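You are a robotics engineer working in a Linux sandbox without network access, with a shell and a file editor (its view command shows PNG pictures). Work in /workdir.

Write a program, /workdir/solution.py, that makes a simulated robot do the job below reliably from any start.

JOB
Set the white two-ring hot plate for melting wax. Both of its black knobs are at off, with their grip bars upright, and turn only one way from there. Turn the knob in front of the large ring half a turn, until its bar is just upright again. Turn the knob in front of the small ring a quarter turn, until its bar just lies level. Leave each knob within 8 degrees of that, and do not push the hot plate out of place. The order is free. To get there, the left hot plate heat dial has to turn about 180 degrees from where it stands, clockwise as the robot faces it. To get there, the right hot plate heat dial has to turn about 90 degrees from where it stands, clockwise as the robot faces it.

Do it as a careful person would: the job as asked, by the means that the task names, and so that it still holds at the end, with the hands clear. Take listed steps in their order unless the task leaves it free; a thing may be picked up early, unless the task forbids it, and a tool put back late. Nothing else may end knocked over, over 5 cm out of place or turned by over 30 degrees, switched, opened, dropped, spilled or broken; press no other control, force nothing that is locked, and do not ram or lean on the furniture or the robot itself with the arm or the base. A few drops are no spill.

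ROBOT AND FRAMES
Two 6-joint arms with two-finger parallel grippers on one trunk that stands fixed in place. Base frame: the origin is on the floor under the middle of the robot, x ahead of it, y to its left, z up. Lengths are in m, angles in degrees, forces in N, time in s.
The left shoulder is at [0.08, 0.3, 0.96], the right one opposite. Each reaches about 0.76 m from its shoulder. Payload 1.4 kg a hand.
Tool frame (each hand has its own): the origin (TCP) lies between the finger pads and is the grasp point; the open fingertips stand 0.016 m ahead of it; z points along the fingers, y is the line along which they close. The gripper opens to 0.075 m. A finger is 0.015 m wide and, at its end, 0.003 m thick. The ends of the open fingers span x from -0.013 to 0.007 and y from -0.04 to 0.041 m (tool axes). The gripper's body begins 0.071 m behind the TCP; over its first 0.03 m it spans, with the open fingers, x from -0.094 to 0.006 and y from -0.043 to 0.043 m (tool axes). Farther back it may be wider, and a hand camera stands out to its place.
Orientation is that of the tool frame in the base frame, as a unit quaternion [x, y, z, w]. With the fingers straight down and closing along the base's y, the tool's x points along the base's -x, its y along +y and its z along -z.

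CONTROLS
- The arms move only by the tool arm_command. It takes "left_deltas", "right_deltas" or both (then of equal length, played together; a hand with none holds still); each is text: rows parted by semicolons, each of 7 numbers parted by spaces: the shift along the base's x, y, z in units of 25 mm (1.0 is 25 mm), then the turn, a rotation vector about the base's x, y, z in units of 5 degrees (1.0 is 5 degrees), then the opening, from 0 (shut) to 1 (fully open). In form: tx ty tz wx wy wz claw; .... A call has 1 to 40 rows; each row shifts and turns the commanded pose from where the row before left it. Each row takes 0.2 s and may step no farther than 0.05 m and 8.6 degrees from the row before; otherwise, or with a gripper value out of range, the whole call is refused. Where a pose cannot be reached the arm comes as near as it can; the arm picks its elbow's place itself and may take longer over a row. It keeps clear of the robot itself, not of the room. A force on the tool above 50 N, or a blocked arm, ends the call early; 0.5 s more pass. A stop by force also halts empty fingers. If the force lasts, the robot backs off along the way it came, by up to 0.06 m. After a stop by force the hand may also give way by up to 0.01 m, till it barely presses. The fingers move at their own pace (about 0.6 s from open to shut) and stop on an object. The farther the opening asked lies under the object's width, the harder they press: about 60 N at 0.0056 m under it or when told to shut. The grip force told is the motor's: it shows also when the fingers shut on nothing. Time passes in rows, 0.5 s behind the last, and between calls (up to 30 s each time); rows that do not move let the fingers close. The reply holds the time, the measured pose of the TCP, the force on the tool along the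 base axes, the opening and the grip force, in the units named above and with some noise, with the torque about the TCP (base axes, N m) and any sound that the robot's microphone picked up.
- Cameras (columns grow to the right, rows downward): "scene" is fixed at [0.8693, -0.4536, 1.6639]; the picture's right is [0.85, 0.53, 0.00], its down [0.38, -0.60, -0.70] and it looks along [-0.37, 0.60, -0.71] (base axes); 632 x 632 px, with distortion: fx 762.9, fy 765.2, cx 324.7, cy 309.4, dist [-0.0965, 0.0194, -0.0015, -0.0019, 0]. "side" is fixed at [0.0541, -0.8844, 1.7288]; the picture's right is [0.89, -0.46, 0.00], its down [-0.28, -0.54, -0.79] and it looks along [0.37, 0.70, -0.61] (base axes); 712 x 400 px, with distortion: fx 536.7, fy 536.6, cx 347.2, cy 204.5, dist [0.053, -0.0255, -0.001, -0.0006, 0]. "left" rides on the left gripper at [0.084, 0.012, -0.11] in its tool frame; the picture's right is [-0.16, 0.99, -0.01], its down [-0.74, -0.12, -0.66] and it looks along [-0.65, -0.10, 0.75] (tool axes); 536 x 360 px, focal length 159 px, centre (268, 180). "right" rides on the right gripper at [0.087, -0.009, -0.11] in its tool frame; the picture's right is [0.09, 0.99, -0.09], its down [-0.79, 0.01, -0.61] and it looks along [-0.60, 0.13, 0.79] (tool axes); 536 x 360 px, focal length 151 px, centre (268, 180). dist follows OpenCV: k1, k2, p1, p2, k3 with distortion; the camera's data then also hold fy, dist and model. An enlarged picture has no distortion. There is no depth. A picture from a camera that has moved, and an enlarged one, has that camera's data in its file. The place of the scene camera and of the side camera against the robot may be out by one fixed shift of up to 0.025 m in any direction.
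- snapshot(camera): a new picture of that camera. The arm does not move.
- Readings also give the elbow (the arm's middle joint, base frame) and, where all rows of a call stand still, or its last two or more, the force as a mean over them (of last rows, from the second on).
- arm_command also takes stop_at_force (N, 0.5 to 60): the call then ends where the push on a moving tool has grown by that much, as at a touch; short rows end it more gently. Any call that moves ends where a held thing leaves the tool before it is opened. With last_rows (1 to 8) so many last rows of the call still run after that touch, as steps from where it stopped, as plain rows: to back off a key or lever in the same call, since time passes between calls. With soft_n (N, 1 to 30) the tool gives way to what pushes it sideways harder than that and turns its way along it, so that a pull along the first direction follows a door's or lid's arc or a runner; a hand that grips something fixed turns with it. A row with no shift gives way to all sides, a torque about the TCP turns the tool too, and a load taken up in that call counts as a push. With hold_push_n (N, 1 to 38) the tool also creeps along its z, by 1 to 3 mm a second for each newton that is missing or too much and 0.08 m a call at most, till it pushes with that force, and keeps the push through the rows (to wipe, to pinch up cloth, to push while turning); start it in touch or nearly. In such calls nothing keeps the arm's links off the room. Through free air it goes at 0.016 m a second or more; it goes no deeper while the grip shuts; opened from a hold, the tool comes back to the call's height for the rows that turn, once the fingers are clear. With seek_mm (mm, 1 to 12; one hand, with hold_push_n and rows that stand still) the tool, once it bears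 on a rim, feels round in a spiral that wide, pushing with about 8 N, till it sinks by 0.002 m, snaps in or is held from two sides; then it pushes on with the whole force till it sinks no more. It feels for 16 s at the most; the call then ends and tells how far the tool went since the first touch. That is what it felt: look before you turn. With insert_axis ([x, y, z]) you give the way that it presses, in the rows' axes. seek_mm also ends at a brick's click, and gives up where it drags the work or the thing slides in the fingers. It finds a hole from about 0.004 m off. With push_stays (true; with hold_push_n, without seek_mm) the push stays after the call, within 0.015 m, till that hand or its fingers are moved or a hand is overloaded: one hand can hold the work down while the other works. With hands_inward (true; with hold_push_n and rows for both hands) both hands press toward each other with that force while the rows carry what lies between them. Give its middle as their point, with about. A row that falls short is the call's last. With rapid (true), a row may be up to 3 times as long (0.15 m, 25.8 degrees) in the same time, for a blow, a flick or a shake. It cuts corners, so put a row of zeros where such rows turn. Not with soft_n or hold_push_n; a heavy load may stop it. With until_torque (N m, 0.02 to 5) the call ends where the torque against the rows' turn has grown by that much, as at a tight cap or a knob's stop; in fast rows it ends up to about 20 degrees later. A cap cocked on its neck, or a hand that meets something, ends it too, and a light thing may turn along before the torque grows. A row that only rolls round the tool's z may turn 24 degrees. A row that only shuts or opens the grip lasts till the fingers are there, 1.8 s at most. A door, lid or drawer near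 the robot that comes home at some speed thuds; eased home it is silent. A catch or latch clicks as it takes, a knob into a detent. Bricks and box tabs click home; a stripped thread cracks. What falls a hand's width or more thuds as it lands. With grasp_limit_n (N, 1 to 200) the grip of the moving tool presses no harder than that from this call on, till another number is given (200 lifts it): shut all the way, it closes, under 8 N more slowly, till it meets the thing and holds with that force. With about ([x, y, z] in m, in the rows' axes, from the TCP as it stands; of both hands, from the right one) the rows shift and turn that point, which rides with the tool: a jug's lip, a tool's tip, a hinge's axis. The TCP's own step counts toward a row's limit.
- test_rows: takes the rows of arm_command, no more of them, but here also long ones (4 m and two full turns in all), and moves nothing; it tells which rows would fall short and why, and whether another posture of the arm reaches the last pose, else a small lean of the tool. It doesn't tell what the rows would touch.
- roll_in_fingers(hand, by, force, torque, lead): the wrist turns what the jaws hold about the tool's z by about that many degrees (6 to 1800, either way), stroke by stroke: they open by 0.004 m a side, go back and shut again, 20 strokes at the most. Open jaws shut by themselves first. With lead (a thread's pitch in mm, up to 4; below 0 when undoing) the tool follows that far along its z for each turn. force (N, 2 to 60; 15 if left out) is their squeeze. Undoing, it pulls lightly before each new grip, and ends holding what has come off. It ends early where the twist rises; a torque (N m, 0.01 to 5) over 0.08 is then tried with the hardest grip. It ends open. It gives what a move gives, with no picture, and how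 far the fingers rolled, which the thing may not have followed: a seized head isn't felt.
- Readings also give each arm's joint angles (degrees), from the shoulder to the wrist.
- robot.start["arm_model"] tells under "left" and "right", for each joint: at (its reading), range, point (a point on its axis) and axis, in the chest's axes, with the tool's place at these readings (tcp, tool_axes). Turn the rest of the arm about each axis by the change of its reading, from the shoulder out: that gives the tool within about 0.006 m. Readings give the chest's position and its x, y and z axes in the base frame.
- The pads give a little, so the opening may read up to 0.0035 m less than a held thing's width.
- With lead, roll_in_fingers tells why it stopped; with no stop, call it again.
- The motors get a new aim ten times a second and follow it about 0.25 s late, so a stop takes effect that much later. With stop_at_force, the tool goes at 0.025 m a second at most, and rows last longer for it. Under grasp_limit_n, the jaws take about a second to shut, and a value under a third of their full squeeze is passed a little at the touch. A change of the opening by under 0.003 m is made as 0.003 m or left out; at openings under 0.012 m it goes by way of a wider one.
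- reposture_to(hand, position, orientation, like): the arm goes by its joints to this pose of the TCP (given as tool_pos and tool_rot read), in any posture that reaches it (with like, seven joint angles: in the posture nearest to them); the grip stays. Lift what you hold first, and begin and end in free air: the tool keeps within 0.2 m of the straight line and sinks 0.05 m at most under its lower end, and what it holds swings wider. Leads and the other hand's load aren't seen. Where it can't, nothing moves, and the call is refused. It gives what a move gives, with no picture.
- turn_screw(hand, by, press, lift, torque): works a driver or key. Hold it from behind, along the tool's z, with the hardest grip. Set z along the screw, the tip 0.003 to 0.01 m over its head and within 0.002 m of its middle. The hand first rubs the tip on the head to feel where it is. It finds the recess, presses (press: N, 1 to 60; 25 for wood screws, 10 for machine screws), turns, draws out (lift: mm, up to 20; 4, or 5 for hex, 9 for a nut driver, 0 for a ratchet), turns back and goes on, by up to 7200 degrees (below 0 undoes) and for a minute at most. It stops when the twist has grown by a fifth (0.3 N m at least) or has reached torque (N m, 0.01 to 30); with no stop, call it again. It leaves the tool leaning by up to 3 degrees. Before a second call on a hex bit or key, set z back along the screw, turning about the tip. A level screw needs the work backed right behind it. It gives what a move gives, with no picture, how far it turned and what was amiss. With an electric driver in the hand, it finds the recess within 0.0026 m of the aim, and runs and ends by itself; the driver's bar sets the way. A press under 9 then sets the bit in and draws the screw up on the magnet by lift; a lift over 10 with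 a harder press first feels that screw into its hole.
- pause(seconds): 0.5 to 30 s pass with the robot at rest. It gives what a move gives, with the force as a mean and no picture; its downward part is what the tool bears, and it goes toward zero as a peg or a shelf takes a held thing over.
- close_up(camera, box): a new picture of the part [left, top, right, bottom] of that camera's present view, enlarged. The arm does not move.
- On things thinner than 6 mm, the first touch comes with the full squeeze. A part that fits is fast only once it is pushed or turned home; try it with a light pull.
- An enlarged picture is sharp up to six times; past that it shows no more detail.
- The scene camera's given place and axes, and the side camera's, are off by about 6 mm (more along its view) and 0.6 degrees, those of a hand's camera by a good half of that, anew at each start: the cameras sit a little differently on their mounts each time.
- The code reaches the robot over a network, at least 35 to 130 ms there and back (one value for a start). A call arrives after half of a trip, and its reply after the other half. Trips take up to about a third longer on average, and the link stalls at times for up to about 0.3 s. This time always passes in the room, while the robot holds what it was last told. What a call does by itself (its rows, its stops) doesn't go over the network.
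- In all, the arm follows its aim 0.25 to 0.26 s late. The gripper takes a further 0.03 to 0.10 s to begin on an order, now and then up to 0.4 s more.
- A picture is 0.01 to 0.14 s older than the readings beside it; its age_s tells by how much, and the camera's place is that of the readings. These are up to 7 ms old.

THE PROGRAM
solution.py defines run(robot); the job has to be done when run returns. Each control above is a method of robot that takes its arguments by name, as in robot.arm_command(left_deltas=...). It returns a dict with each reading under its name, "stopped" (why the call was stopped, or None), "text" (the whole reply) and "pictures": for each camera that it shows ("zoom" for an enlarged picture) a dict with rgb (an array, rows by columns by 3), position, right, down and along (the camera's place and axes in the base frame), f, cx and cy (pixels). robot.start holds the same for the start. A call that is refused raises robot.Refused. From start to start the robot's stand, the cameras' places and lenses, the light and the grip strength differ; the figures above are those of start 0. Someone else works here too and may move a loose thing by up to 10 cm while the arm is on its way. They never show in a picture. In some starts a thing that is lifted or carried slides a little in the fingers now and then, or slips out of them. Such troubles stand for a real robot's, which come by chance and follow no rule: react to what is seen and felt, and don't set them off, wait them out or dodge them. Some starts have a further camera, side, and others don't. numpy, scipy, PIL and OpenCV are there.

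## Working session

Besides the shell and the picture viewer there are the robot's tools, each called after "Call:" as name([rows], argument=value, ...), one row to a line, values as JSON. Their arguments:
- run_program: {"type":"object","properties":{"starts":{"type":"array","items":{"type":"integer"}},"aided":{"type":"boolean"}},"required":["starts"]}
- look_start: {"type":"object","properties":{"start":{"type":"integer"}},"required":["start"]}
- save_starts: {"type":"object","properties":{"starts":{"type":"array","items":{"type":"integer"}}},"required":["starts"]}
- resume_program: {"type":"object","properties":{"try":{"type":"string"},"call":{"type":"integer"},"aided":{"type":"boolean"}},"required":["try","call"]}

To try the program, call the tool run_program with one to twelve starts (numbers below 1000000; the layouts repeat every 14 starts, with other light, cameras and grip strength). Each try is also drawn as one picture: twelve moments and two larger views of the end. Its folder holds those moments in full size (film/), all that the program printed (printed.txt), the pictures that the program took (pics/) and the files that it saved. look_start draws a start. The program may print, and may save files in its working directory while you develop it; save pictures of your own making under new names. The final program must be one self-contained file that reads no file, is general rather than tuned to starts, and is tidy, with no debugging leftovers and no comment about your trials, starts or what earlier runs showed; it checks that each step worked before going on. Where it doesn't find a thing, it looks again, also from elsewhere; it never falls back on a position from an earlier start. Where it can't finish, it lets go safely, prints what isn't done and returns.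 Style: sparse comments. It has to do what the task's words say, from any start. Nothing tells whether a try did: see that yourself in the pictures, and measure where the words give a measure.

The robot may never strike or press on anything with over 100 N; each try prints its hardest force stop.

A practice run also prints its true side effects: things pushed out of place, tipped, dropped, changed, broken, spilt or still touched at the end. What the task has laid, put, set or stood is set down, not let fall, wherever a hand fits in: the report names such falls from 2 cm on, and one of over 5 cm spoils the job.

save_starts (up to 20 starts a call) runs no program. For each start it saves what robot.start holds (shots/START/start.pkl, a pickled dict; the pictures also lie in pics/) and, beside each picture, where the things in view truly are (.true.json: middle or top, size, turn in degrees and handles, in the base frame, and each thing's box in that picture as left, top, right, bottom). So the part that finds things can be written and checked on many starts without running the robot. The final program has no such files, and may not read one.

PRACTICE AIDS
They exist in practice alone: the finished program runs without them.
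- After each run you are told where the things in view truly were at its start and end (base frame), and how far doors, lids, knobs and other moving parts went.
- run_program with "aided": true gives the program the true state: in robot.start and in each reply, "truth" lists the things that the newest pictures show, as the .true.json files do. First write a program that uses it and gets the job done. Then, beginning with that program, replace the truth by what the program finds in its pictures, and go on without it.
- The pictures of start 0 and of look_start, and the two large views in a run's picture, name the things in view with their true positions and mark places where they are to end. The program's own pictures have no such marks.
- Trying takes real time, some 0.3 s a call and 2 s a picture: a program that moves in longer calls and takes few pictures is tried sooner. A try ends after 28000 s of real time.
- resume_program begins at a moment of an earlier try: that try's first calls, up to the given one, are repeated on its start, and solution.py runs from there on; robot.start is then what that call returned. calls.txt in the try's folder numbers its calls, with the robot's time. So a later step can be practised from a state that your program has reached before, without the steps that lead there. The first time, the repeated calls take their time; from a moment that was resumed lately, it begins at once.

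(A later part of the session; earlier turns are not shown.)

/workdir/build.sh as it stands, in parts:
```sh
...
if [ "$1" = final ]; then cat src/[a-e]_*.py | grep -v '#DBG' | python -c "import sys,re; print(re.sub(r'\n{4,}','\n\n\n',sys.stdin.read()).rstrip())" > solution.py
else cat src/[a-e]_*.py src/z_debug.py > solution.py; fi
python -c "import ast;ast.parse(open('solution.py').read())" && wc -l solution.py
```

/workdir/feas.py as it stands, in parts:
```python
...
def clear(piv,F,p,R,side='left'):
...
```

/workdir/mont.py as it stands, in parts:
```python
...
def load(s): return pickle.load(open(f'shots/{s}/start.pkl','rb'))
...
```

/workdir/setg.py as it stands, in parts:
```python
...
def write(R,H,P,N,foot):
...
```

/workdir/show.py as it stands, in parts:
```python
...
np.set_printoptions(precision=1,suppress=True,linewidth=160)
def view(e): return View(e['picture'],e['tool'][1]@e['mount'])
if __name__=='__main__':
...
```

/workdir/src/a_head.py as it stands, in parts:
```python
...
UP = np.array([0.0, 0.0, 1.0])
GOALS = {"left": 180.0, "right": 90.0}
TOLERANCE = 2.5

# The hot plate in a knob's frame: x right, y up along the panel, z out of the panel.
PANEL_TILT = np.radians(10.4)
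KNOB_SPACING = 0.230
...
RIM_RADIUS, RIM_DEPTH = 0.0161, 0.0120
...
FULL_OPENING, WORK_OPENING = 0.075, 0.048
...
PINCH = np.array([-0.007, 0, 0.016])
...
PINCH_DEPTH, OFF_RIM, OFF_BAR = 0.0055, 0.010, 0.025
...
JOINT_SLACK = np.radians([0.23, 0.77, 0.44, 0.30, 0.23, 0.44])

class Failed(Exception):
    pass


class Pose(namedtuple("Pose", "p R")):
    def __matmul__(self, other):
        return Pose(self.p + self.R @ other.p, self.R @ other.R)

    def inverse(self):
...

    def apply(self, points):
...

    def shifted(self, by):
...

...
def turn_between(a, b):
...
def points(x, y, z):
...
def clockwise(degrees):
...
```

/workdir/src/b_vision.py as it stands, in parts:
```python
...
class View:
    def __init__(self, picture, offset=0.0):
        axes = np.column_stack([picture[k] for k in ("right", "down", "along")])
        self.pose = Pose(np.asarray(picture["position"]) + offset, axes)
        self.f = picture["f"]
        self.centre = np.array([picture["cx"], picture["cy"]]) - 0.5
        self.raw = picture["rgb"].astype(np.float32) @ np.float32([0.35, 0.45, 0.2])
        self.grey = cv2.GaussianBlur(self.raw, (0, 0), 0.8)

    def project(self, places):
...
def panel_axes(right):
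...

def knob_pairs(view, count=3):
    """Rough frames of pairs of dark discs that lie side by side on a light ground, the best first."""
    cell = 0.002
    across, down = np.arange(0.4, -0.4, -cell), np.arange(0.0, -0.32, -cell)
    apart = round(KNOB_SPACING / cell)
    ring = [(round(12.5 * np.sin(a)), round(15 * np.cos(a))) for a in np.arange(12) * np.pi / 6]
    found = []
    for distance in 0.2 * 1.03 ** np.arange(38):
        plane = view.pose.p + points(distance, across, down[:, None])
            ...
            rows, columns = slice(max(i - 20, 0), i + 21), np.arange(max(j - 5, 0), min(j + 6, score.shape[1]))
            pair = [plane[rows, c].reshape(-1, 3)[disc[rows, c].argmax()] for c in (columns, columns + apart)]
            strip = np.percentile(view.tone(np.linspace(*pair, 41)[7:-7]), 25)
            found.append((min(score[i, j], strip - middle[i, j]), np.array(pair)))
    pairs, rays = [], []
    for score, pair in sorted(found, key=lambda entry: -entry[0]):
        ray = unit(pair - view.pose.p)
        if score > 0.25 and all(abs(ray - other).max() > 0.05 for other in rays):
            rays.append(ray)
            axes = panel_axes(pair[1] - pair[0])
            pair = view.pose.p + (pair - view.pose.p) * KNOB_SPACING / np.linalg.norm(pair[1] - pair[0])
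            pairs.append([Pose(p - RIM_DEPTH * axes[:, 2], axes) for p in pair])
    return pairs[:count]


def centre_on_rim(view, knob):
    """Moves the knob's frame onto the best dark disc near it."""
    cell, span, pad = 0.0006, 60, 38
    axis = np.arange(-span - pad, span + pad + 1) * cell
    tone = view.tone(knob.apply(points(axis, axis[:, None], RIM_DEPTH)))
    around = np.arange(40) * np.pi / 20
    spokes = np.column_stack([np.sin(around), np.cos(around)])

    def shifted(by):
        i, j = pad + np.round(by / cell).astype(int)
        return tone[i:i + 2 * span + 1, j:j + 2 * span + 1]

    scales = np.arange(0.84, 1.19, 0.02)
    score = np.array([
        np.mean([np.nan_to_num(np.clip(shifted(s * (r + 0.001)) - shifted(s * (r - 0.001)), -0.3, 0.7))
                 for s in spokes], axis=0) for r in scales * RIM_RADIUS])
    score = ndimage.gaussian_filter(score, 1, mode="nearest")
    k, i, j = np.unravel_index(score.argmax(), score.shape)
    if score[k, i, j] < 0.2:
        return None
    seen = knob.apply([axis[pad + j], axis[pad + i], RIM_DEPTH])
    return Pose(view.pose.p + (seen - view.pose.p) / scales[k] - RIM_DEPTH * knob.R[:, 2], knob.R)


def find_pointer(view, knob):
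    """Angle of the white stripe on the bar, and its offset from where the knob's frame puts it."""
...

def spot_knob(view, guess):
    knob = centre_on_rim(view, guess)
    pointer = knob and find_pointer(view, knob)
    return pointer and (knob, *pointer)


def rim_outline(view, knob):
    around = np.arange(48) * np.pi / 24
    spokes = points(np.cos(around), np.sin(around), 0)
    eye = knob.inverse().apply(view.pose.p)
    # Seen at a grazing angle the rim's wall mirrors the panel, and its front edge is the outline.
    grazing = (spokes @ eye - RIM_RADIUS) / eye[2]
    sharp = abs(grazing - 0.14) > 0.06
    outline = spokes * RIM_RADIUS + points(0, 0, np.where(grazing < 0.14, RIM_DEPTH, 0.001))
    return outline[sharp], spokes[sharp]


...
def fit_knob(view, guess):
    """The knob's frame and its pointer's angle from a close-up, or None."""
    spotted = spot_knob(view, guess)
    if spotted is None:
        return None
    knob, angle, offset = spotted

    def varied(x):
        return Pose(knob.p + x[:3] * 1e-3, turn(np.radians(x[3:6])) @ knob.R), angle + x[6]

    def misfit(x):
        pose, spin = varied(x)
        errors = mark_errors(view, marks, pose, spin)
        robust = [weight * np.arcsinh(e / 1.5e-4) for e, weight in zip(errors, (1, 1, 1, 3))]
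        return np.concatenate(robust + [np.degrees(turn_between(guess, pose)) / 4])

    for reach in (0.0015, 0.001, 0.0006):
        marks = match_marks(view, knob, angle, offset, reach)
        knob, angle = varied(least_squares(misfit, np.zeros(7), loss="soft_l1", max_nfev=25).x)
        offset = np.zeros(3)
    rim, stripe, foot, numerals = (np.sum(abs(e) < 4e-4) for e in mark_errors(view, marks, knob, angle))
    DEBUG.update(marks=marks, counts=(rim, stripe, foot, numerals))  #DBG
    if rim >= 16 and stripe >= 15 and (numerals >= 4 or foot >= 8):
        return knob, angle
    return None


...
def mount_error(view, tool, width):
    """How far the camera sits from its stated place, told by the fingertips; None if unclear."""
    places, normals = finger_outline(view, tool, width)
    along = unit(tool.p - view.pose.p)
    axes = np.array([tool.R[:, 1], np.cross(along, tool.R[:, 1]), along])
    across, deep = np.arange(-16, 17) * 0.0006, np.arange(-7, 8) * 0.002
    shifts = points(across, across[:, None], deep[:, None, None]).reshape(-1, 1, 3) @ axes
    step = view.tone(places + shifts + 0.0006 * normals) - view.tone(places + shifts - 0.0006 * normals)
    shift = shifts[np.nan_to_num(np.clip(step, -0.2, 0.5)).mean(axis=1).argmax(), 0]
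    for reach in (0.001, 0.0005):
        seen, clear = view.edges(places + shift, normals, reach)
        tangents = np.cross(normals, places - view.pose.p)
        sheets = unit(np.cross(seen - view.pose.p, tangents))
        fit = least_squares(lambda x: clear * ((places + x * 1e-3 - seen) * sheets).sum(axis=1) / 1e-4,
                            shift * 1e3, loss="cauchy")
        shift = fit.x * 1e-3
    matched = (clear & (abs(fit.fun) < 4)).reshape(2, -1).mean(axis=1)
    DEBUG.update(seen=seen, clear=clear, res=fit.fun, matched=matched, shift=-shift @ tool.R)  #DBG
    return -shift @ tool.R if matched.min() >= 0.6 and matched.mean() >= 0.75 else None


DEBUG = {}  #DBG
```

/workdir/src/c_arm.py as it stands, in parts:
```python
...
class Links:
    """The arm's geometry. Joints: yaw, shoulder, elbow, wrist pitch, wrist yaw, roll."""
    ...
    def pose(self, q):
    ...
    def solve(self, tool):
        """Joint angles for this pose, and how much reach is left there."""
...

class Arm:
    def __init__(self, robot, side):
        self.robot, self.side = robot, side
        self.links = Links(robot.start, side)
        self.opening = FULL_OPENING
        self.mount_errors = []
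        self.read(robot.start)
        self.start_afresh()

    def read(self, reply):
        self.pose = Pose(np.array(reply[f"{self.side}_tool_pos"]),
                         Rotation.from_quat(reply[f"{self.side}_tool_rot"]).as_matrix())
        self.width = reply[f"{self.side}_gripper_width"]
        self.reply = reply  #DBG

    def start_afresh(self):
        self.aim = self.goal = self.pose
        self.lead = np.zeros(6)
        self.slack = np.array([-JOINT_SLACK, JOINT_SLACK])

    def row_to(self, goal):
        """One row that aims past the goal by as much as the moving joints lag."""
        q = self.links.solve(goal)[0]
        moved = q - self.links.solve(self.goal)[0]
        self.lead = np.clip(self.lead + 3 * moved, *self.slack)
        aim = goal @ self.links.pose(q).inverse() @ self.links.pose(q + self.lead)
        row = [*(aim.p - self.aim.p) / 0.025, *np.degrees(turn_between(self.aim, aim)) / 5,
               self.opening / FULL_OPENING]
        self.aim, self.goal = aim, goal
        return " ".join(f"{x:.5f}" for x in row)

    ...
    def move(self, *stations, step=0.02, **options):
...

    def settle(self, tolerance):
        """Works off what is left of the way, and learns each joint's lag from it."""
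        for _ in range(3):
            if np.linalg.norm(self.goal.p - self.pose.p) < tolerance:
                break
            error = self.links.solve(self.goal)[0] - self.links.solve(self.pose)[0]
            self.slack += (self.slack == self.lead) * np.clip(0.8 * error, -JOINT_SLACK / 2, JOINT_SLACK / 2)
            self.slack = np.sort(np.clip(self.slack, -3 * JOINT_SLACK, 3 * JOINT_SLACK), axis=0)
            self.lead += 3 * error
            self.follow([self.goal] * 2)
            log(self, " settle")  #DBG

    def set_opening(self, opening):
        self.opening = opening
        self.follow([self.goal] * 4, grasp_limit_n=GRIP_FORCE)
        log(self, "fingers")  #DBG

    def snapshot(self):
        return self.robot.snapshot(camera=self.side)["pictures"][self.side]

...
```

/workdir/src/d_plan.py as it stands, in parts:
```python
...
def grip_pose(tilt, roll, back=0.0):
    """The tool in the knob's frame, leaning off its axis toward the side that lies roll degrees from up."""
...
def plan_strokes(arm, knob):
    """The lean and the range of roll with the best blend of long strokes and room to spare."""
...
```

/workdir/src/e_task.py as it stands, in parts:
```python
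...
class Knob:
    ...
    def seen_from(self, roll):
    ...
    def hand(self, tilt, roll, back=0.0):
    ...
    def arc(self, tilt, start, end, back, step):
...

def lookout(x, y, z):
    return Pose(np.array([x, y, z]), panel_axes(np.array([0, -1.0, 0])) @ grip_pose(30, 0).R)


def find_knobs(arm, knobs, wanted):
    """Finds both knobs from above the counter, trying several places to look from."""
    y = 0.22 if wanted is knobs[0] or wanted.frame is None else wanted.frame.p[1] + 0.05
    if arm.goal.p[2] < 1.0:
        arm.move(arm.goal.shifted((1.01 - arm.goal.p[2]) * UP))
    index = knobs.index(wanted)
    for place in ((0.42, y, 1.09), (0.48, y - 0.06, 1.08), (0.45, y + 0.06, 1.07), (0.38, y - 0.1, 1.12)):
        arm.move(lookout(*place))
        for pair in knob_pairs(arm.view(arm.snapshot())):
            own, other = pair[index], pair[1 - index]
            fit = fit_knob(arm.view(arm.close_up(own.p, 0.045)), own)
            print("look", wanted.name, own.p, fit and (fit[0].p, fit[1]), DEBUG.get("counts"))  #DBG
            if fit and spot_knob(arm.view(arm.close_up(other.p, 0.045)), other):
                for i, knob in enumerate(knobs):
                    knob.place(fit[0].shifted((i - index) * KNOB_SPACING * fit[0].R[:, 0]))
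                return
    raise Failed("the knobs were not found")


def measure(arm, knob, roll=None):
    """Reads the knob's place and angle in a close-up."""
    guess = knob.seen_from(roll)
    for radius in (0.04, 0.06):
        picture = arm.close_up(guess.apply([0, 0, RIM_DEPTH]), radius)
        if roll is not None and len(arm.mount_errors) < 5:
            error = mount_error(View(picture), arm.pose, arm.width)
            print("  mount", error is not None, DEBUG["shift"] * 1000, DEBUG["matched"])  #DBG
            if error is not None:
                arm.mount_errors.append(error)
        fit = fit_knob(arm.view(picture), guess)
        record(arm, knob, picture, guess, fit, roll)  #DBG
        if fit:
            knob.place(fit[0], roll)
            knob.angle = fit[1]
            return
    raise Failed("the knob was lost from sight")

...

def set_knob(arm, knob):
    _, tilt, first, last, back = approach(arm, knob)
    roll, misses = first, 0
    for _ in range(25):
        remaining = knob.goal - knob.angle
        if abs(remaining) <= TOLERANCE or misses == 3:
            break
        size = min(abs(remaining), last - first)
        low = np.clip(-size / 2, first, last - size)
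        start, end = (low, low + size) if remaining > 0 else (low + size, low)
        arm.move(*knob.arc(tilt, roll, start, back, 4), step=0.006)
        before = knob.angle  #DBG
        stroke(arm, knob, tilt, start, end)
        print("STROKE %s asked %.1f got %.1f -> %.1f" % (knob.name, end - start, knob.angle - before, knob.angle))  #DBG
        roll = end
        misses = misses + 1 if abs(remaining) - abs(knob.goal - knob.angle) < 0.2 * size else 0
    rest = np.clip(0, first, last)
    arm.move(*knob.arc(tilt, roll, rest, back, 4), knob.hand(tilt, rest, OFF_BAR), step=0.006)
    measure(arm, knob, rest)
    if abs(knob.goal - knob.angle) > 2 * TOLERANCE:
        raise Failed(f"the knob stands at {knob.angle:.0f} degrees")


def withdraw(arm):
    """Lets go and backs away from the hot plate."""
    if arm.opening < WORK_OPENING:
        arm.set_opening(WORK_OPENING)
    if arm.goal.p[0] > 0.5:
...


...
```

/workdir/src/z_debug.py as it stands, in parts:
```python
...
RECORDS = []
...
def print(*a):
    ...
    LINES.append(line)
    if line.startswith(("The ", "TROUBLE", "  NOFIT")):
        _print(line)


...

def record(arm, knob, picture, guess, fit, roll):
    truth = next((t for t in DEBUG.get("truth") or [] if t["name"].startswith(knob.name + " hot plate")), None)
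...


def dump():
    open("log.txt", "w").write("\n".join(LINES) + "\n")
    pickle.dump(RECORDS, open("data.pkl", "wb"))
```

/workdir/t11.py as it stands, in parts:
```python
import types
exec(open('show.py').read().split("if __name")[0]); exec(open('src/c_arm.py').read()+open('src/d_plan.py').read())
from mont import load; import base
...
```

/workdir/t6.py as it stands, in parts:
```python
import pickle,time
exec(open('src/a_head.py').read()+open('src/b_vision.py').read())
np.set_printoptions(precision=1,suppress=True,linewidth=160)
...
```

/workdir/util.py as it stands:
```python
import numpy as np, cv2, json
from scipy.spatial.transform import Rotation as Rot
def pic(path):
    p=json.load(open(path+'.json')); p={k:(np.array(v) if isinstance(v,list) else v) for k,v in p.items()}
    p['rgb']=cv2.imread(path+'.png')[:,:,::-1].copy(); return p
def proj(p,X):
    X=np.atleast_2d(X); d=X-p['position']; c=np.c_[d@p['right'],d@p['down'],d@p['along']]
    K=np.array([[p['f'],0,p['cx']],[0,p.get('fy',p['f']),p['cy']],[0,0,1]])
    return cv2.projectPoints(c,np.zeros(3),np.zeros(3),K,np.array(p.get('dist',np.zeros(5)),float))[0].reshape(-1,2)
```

View /workdir/v/m1.png

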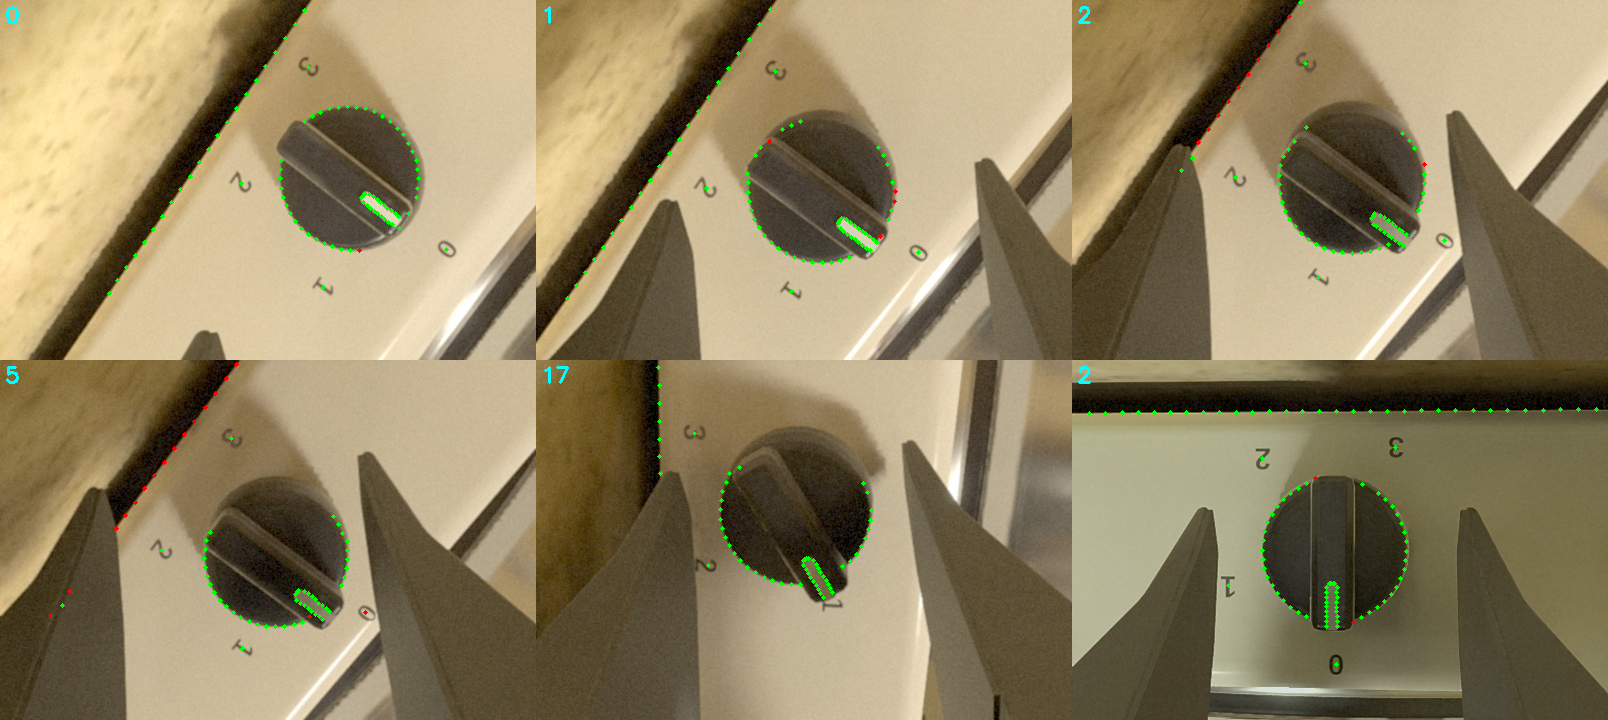

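```bash
cd /workdir && python t7.py | head -21; grep -h -o "left hot plate heat dial[^;]*" runs/012_start42/printed.txt runs/012_start56/printed.txt | head -3; python - <<'E'
import pickle,glob
for r in sorted(glob.glob('runs/01*_start*/data.pkl')):
    D=pickle.load(open(r,'rb'))
    try:
        t=next(e['truth'] for e in D if e['truth']); print(r,t['pivot'],t['axis'])
    except Exception as e: pass
import json
for s in (0,14): t=json.load(open(f'shots/{s}/pics/000_scene.true.json'))['things'][0]; print(s,t['pivot'],t['axis'])
E
```

```text
 0 10  199 a20  45.. 80 c 4 r  5 true  7 | ---------------------------------- | 10  341 a29  55.. 80 c10 r  9 true 64 0.01 0.2
 0 10  139 a18  50.. 80 c 4 r  4 true 14 | ---------------------------------- | 10  232 a28  60.. 80 c10 r  8 true 63 0.02 0.2
 0 10   52 a16  60.. 75 c 9 r  5 true 28 | ---------------------------------- | 10  140 a23  60.. 80 c 6 r  7 true 52 0.03 0.2
 9 25 1987 a31 -25.. 40 c16 r 17 true 16 | 25  496 a30 -60..-40 c14 r 15 true 42 | 10  580 a33  50.. 80 c11 r 13 true 56 0.015 0.2
10 25 1507 a29   0.. 65 c12 r 11 true 12 | 25  338 a29 -60..-40 c11 r 10 true 17 | 10  706 a34  45.. 80 c11 r 11 true 29 0.015 0.2
12 25 1987 a32 -25.. 40 c17 r 16 true 19 | 25  589 a30 -60..-35 c13 r 12 true 19 | 10  626 a32  45.. 80 c10 r 10 true  6 0.015 0.2
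 0 10  253 a22  45.. 80 c 9 r  7 true  9 | ---------------------------------- | 10  448 a32  55.. 80 c10 r 12 true 72 0 0.2
 1 25 1987 a34 -25.. 40 c17 r 41 true 23 | 25 1987 a32 -55.. 10 c14 r 16 true 23 | ---------------------------------- 0 0.2
 2 25 1987 a34 -25.. 40 c17 r 65 true 23 | 25 1700 a30 -60..  0 c13 r 13 true 18 | 10  812 a33  40.. 80 c11 r 12 true  4 0 0.2
 3 25 1987 a34 -25.. 40 c17 r 66 true 24 | 25 1987 a31 -60..  5 c14 r 14 true 54 | 10  785 a32  40.. 80 c10 r 13 true 63 0 0.2
 4 25 1987 a34 -25.. 40 c17 r 26 true 24 | 25  993 a31 -60..-25 c14 r 15 true 21 | 10 1369 a33  20.. 70 c13 r 14 true 26 0 0.2
 5 25 1987 a34 -25.. 40 c17 r 44 true 24 | 25 1237 a30 -60..-15 c13 r 16 true 18 | 10 1206 a33  25.. 75 c13 r 12 true 25 0 0.2
 6 25 1987 a34 -25.. 40 c17 r 42 true 23 | 25 1987 a32 -55.. 10 c14 r 14 true 51 | ---------------------------------- 0 0.2
 7 25 1987 a34 -25.. 40 c17 r 86 true 25 | 25 1987 a32 -50.. 15 c15 r 14 true 37 | 25 1305 a31  20.. 65 c14 r 16 true 36 0 0.2
 8 25 1987 a34 -25.. 40 c17 r 44 true 25 | 25 1391 a30 -60..-10 c13 r 14 true 19 | 25 1131 a31  25.. 65 c14 r 13 true 20 0 0.2
 9 25 1987 a34 -25.. 40 c17 r 18 true 24 | 25  782 a30 -60..-30 c13 r 13 true 40 | 10  785 a32  40.. 80 c10 r 11 true 45 0 0.2
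10 25 1987 a31 -25.. 40 c16 r 16 true 16 | 25  646 a30 -60..-35 c13 r 13 true 19 | 10  854 a32  35.. 80 c10 r 10 true 24 0 0.2
11 25 1987 a34 -25.. 40 c17 r 58 true 23 | 25 1855 a30 -60..  5 c13 r 14 true 18 | 10 1217 a33  25.. 70 c13 r 13 true 25 0 0.2
12 25 1987 a34 -25.. 40 c17 r 21 true 25 | 25  828 a31 -60..-30 c14 r 15 true 22 | 10  812 a33  40.. 80 c11 r 11 true -1 0 0.2
13 25 1987 a34 -25.. 40 c17 r 24 true 23 | 25  927 a30 -60..-25 c13 r 15 true 18 | 10 1072 a33  30.. 75 c13 r 16 true 25 0 0.2
runs/010_start0/data.pkl [0.766, 0.194, 0.953] [-0.98, 0.1, 0.18]
runs/010_start1/data.pkl [0.66, 0.399, 0.959] [-0.98, -0.08, 0.18]
runs/010_start9/data.pkl [0.698, 0.247, 0.945] [-0.98, 0.02, 0.18]
runs/012_start42/data.pkl [0.766, 0.194, 0.953] [-0.98, 0.1, 0.18]
runs/012_start44/data.pkl [0.646, 0.297, 0.949] [-0.98, -0.07, 0.18]
runs/012_start48/data.pkl [0.663, 0.403, 0.948] [-0.98, -0.09, 0.18]
runs/012_start52/data.pkl [0.709, 0.229, 0.957] [-0.98, 0.09, 0.18]
runs/012_start54/data.pkl [0.693, 0.249, 0.949] [-0.98, 0.02, 0.18]
runs/012_start56/data.pkl [0.766, 0.194, 0.953] [-0.98, 0.1, 0.18]
0 [0.766, 0.194, 0.953] [-0.98, 0.1, 0.18]
14 [0.766, 0.194, 0.953] [-0.98, 0.1, 0.18]
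```

```bash
cd /workdir && cat > t12.py <<'E'
import glob,time
src=open('src/a_head.py').read()+open('src/b_vision.py').read()
src=src.replace("            rays.append(ray)\n","            rays.append(ray); DEBUG.setdefault('s',[]).append(round(score,2))\n")
exec(src)
from util import pic
for f in sorted(glob.glob('runs/01*_start*/pics/*_left.png')+glob.glob('runs/01*_start*/pics/*_right.png')):
    if '/000_' in f: continue
    DEBUG.clear(); P=knob_pairs(View(pic(f[:-4]))); print(f[5:],[float(x) for x in DEBUG.get('s',[])[:3]])
E
python t12.py
```

```text
010_start0/pics/004_left.png [1.059999942779541, 0.5, 0.3700000047683716]
010_start0/pics/172_right.png [0.9700000286102295, 0.6299999952316284, 0.41999998688697815]
010_start1/pics/002_left.png [1.0299999713897705, 0.3799999952316284, 0.3199999928474426]
010_start1/pics/071_left.png [1.0700000524520874, 0.33000001311302185, 0.3199999928474426]
010_start9/pics/004_left.png [1.0199999809265137, 0.4300000071525574, 0.33000001311302185]
010_start9/pics/071_left.png [1.0199999809265137, 0.2800000011920929]
011_start3/pics/002_left.png [1.2000000476837158, 0.47999998927116394, 0.4699999988079071]
011_start4/pics/002_left.png [1.059999942779541, 0.3799999952316284, 0.28999999165534973]
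011_start9/pics/004_left.png [1.0399999618530273, 0.3400000035762787, 0.3100000023841858]
012_start42/pics/004_left.png [0.8199999928474426, 0.49000000953674316, 0.33000001311302185]
012_start42/pics/020_left.png [0.8899999856948853, 0.5099999904632568, 0.36000001430511475]
012_start42/pics/025_left.png [0.9200000166893005, 0.3100000023841858, 0.3100000023841858]
012_start42/pics/186_right.png [1.0, 0.5199999809265137, 0.47999998927116394]
012_start44/pics/002_left.png [1.0700000524520874, 0.46000000834465027, 0.3799999952316284]
012_start44/pics/062_left.png [1.059999942779541, 0.4300000071525574, 0.3199999928474426]
012_start48/pics/002_left.png [1.0099999904632568, 0.3400000035762787, 0.2800000011920929]
012_start48/pics/064_right.png [1.149999976158142, 0.47999998927116394, 0.3799999952316284]
012_start48/pics/070_left.png [1.0399999618530273, 0.38999998569488525]
012_start52/pics/002_left.png [1.0, 0.3499999940395355, 0.3400000035762787]
012_start52/pics/060_left.png [1.090000033378601, 0.3499999940395355]
012_start54/pics/004_left.png [0.949999988079071, 0.44999998807907104, 0.4099999964237213]
012_start54/pics/067_left.png [0.949999988079071, 0.2800000011920929]
012_start56/pics/004_left.png [0.8199999928474426, 0.38999998569488525, 0.38999998569488525]
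012_start56/pics/081_left.png [0.8399999737739563, 0.41999998688697815, 0.33000001311302185]
012_start56/pics/226_left.png [0.8799999952316284, 0.6600000262260437, 0.4099999964237213]
012_start56/pics/231_left.png [0.8899999856948853, 0.4399999976158142, 0.4000000059604645]
012_start56/pics/236_left.png [1.0199999809265137, 0.5, 0.25999999046325684]
012_start56/pics/243_right.png [1.059999942779541, 0.6000000238418579, 0.41999998688697815]
```

```bash
cd /workdir && cp -r src src_v1 && python - <<'E'
import re
def sub(path, old, new):
    s=open(path).read(); assert s.count(old)==1,(path,old[:60],s.count(old)); open(path,'w').write(s.replace(old,new))
def between(path, a, b, new):
    s=open(path).read(); i=s.index(a); j=s.index(b,i) if b else len(s); open(path,'w').write(s[:i]+new+s[j:])

V='src/b_vision.py'
sub(V,'''    def __init__(self, picture, offset=0.0):
        axes = np.column_stack([picture[k] for k in ("right", "down", "along")])
        self.pose = Pose(np.asarray(picture["position"]) + offset, axes)
''','''    def __init__(self, picture, correction):
        axes = np.column_stack([picture[k] for k in ("right", "down", "along")])
        self.pose = correction @ Pose(np.asarray(picture["position"]), axes)
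        self.picture = picture  #DBG
''')
sub(V,'''        self.raw = picture["rgb"].astype(np.float32) @ np.float32([0.35, 0.45, 0.2])
        self.grey = cv2.GaussianBlur(self.raw, (0, 0), 0.8)
''','''        self.grey = cv2.GaussianBlur(picture["rgb"].astype(np.float32) @ np.float32([0.35, 0.45, 0.2]), (0, 0), 0.8)
''')
between(V,'def knob_pairs(','def centre_on_rim','''def knob_pair(view):
    """Rough frames of the best two dark discs that lie side by side on a light ground, or None."""
    cell = 0.002
    across, down = np.arange(0.4, -0.4, -cell), np.arange(0.0, -0.32, -cell)
    apart = round(KNOB_SPACING / cell)
    ring = [(round(12.5 * np.sin(a)), round(15 * np.cos(a))) for a in np.arange(12) * np.pi / 6]
    found = [(0.55, None)]
    for distance in 0.2 * 1.03 ** np.arange(38):
        plane = view.pose.p + points(distance, across, down[:, None])
        tone = view.tone(plane)
        middle = cv2.blur(np.nan_to_num(tone, nan=6), (11, 11))
        ground = cv2.blur(np.nan_to_num(tone), (3, 3))
        around = np.sort([np.roll(ground, by, (0, 1)) for by in ring], axis=0)
        disc = around[:4].mean(axis=0) - middle
        score = np.minimum(disc[:, :-apart], ndimage.maximum_filter(disc, (33, 3))[:, apart:])
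        for i, j in np.argwhere((score > 0.55) & (score == ndimage.maximum_filter(score, 15))):
            rows, columns = slice(max(i - 20, 0), i + 21), np.arange(max(j - 5, 0), min(j + 6, score.shape[1]))
            pair = [plane[rows, c].reshape(-1, 3)[disc[rows, c].argmax()] for c in (columns, columns + apart)]
            strip = np.percentile(np.nan_to_num(view.tone(np.linspace(*pair, 41)[7:-7])), 25)
            found.append((min(score[i, j], strip - middle[i, j]), np.array(pair)))
    _, pair = max(found, key=lambda entry: entry[0])
    if pair is None:
        return None
    axes = panel_axes(pair[1] - pair[0])
    pair = view.pose.p + (pair - view.pose.p) * KNOB_SPACING / np.linalg.norm(pair[1] - pair[0])
    return [Pose(p - RIM_DEPTH * axes[:, 2], axes) for p in pair]


''')
sub(V,'''def centre_on_rim(view, knob):
    """Moves the knob's frame onto the best dark disc near it."""
    cell, span, pad = 0.0006, 60, 38
''','''def centre_on_rim(view, knob, reach):
    """The knob's frame moved onto the best dark disc within reach, or None."""
    cell, pad = 0.0006, 38
    span = round(reach / cell)
''')
between(V,'def spot_knob','def rim_outline','')
sub(V,'''    spotted = spot_knob(view, guess)
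    if spotted is None:
        return None
    knob, angle, offset = spotted
''','''    knob = centre_on_rim(view, guess, 0.03)
    pointer = knob and find_pointer(view, knob)
    if pointer is None:
        return None
    angle, offset = pointer
''')
sub(V,"(numerals >= 4 or foot >= 8)","2 * numerals + foot >= 8")
sub(V,'"""How far the camera sits from its stated place, told by the fingertips; None if unclear."""','"""How far the camera sits from its assumed place, told by the fingertips; None if unclear."""')

A='src/c_arm.py'
between(A,'class Arm:','    def row_to','''class Arm:
    """One arm. Pictures are placed as if the hand stood at its goal, so its lag and sag cancel out."""

    def __init__(self, robot, side):
        self.robot, self.side = robot, side
        self.links = Links(robot.start, side)
        self.opening = FULL_OPENING
        self.mount, self.calibrated = np.zeros(3), False
        self.read(robot.start)
        self.home = self.pose
        self.start_afresh()

    def read(self, reply):
        self.pose = Pose(np.array(reply[f"{self.side}_tool_pos"]),
                         Rotation.from_quat(reply[f"{self.side}_tool_rot"]).as_matrix())
        self.width = reply[f"{self.side}_gripper_width"]
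        self.reply = reply  #DBG

    def start_afresh(self):
        self.aim = self.goal = self.pose
        self.lead = np.zeros(6)

''')
sub(A,"np.clip(self.lead + 3 * moved, *self.slack)","np.clip(self.lead + 3 * moved, -JOINT_SLACK, JOINT_SLACK)")
between(A,'    def settle(','    def set_opening','''    def nudge(self, by):
        """Shifts the fingertips a little: sideways by the wrist alone, which has the least friction."""
        q = self.links.solve(self.goal)[0]

        def bent(pitch, swing):
            return self.goal @ self.links.pose(q).inverse() @ self.links.pose(q + [0, 0, 0, pitch, swing, 0])

        ways = [(bent(*0.01 * axis).apply(PINCH) - self.goal.apply(PINCH)) / 0.01 for axis in np.eye(2)]
        pitch, swing, ahead = np.linalg.solve(np.transpose([*ways, self.goal.R[:, 2]]), by)
        print("  nudge %.2f %.2f %.1f" % (*np.degrees([pitch, swing]), ahead * 1e3))  #DBG
        self.move(bent(pitch, swing).shifted(ahead * (abs(ahead) > 0.0015) * self.goal.R[:, 2]), step=0.002)

''')
between(A,'    def snapshot(',None,'''    def view(self, picture, read_pose):
        return View(picture, self.goal @ Pose(self.mount, np.eye(3)) @ read_pose.inverse())

    def snapshot(self):
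        return self.view(self.robot.snapshot(camera=self.side)["pictures"][self.side], self.pose)

    def close_up(self, place, radius):
        wide = self.view(self.robot.start["pictures"][self.side], self.home)
        size = np.array(wide.grey.shape[::-1])
        half = size * np.clip(radius * wide.f / np.linalg.norm(place - wide.pose.p) / size[1], 1 / 12, 0.49)
        middle = np.clip(wide.project(place), half, size - half)
        reply = self.robot.close_up(camera=self.side, box=[int(x) for x in (*(middle - half), *(middle + half))])
        DEBUG["truth"] = reply.get("truth"); DEBUG["keys"] = list(reply)  #DBG
        return self.view(reply["pictures"]["zoom"], self.pose)
''')

T='src/e_task.py'
between(T,'def lookout(','def set_knob','''def lookout(x, y, z):
    return Pose(np.array([x, y, z]), panel_axes(np.array([0, -1.0, 0])) @ grip_pose(30, 0).R)


def measure(arm, knob, roll=None):
    """Reads the knob's place and angle in a close-up."""
    guess = knob.seen_from(roll)
    for radius in (0.04, 0.08, 0.05):
        view = arm.close_up(guess.apply([0, 0, RIM_DEPTH]), radius)
        if radius > 0.06:
            guess = centre_on_rim(view, guess, 0.065) or guess
            continue
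        fit = fit_knob(view, guess)
        record(arm, knob, view, guess, fit, roll)  #DBG
        if fit:
            knob.place(fit[0], roll)
            knob.angle = fit[1]
            return
    raise Lost("the knob was lost from sight")


def face(arm, knob):
    x, y, _ = knob.frame.p
    arm.move(lookout(x - 0.14, y, 1.05))
    measure(arm, knob)


def find_knobs(arm, knobs, wanted):
    """Spots the two knobs from afar, then makes sure of each from straight in front, the wanted one last."""
    for place in LOOKOUTS:
        arm.move(lookout(*place))
        pair = knob_pair(arm.snapshot())
        print("look", pair and [k.p for k in pair])  #DBG
        if pair is None:
            continue
        with suppress(Lost):
            for knob, frame in sorted(zip(knobs, pair), key=lambda entry: entry[0] is wanted):
                knob.place(frame)
                face(arm, knob)
            gap = knobs[1].frame.p - knobs[0].frame.p
            print("gap", [gap @ knob.frame.R for knob in knobs])  #DBG
            if all(np.linalg.norm(gap - KNOB_SPACING * knob.frame.R[:, 0]) < 0.04 for knob in knobs):
                return
    raise Failed("the knobs were not found")


def calibrate(arm, knob):
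    """Finds out where the camera sits by looking at the fingertips against the white panel."""
    backs = [back for back in np.arange(0.04, 0.11, 0.01) if arm.links.solve(knob.hand(31, 0, back))[1] > 0.018]
    if not backs:
        raise Failed("the knob is out of reach")
    arm.move(knob.hand(31, 0, backs[0] + 0.01).shifted(0.02 * UP))
    measure(arm, knob)
    for aside, lift in ((0, 0.003), (0.012, 0.001), (-0.012, 0.008), (0, 0.015)):
        arm.move(knob.hand(31, 0, backs[0]).shifted([0, aside, lift]), step=0.006)
        view = arm.close_up(arm.goal.p, 0.035)
        error = mount_error(view, arm.goal, arm.width)
        print("  mount", error is not None, DEBUG["shift"] * 1000, DEBUG["matched"]); record(arm, knob, view, knob.frame, None, "mount")  #DBG
        if error is not None:
            arm.mount, arm.calibrated = error, True
            measure(arm, knob)
            return
    raise Failed("the fingertips were not seen")


def line_up(arm, knob, tilt, roll, back, tolerance):
    """Moves to a pose on the knob's axis and corrects it until the camera shows the fingers to be there."""
    error = None
    for _ in range(8):
        if error is None or np.linalg.norm(error) > 0.01:
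            arm.move(knob.hand(tilt, roll, back), step=0.002 + back / 4)
        else:
            arm.nudge(-0.8 * knob.frame.R @ error)
        measure(arm, knob, roll)
        error = knob.frame.inverse().apply(arm.goal.apply(PINCH)) - [0, 0, PINCH_DEPTH + back]
        if (abs(error @ clockwise(roll)) < tolerance * np.array([1, 1, 0.7])).all():
            print("LINED", back, _ + 1)  #DBG
            return
    raise Failed("the fingers could not be lined up with the knob")


def approach(arm, knob):
    """Comes up to the knob in steps, looking at each, and ends at the first roll of the returned plan."""
    def planned():
        plan = plan_strokes(arm, knob)
        print("plan", arm.side, plan)  #DBG
        if not plan.merit:
            raise Failed("the knob is out of reach")
        return plan

    arm.opening = WORK_OPENING
    if not arm.calibrated:
        calibrate(arm, knob)
    for back, lift in ((0.06, 0.025), (OFF_BAR, 0.005)):
        plan = planned()
        arm.move(knob.hand(plan.tilt, np.clip(0, plan.first, plan.last), back).shifted(lift * UP), step=0.01)
        measure(arm, knob)
    plan = planned()
    arm.move(knob.hand(plan.tilt, plan.last, OFF_BAR).shifted((OFF_BAR - plan.back) * UP))
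    measure(arm, knob, plan.last)
    line_up(arm, knob, plan.tilt, plan.first, OFF_BAR, 0.006)
    return plan


def stroke(arm, knob, tilt, start, end):
    line_up(arm, knob, tilt, start, OFF_RIM, 0.006)
    line_up(arm, knob, tilt, start, OFF_RIM / 2, 0.005)
    line_up(arm, knob, tilt, start, 0.0, 0.003)
    arm.set_opening(0)
    if abs(arm.width - 2 * RIM_RADIUS) > 0.004:
        raise Failed("the fingers missed the rim")
    arm.move(*knob.arc(tilt, start, end, 0.0, 2.5))
    arm.set_opening(WORK_OPENING)
    measure(arm, knob, end)


''')
between(T,'def withdraw(',None,'''def stand_by(arm):
    """Lets go, backs away from the hot plate and waits above the counter's edge."""
    if arm.opening < WORK_OPENING:
        arm.set_opening(WORK_OPENING)
    if arm.goal.p[0] > 0.5 and arm.goal.p[2] < 1.02:
        clear = arm.goal.shifted([-0.012, 0, 0.003])
        arm.move(clear, clear.shifted([-0.016, 0, 0.012]), step=0.005)
        arm.move(arm.goal.shifted([-0.07, 0, 0.07]))
    x, y, z = LOOKOUTS[0]
    arm.move(arm.goal.shifted(max(1.01 - arm.goal.p[2], 0) * UP), lookout(x, y if arm.side == "left" else -y, z))


def attempt(left, right, knobs, knob):
    """The left arm looks, and does the work too unless the right one reaches the knob far better."""
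    arm = left
    try:
        stand_by(left)
        find_knobs(left, knobs, knob)
        if plan_strokes(right, knob).merit > 3 * plan_strokes(left, knob).merit:
            stand_by(left)
            arm = right
            stand_by(right)
            face(right, knob)
        set_knob(arm, knob)
    finally:
        stand_by(arm)


def run(robot):
    left, right = Arm(robot, "left"), Arm(robot, "right")
    knobs = [Knob(name) for name in GOALS]
    for knob in knobs:
        for _ in range(4):
            try:
                attempt(left, right, knobs, knob)
            except (Failed, robot.Refused) as failure:
                print(f"Trouble with the {knob.name} knob: {failure}.")
            else:
                print(f"The {knob.name} knob is turned by {knob.angle:.0f} degrees.")
                break
        else:
            print(f"The {knob.name} knob is not set.")
    dump()  #DBG
''')
H='src/a_head.py'
sub(H,'''class Failed(Exception):
    pass
''','''class Failed(Exception):
    pass


class Lost(Failed):
    pass
''')
sub(H,'''TOLERANCE = 2.5
''','''TOLERANCE = 2.5
LOOKOUTS = [(0.42, 0.22, 1.09), (0.48, 0.14, 1.08), (0.45, 0.27, 1.07), (0.38, 0.06, 1.12)]
''')
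Z='src/z_debug.py'
sub(Z,'("The ", "TROUBLE", "  NOFIT")','("The ", "Trouble", "  NOFIT")')
between(Z,'def record(','def dump','''def record(arm, knob, view, guess, fit, roll):
    truth = next((t for t in DEBUG.get("truth") or [] if t["name"].startswith(knob.name + " hot plate")), None)
    RECORDS.append(dict(side=arm.side, name=knob.name, tool=tuple(arm.goal), read=tuple(arm.pose), w=arm.width, picture=view.picture, guess=tuple(guess),
                        fit=fit and (tuple(fit[0]), fit[1]), roll=roll, truth=truth, mount=arm.mount))
    if fit:
        print("  SEEN", len(RECORDS) - 1, knob.name, "roll", roll, "angle %.1f" % fit[1], "moved", np.round((fit[0].p - guess.p) @ guess.R * 1e3, 1),
              np.round(np.degrees(turn_between(guess, fit[0])) @ guess.R, 1), "pinch", np.round(fit[0].inverse().apply(arm.goal.apply(PINCH)) * 1e3, 1), DEBUG["counts"])
    elif roll != "mount":
        print("  NOFIT", len(RECORDS) - 1, DEBUG.get("counts"))
    DEBUG.pop("counts", None)


''')
sub(Z,'def dump():\n','def dump():\n    print("keys", DEBUG.get("keys"))\n')
sub('show.py',"def view(e): return View(e['picture'],e['tool'][1]@e['mount'])","def view(e): return View(e['picture'],Pose(*e['tool'])@Pose(e['mount'],np.eye(3))@Pose(*e.get('read',e['tool'])).inverse())")
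E
./build.sh
```

```text
753 solution.py
```

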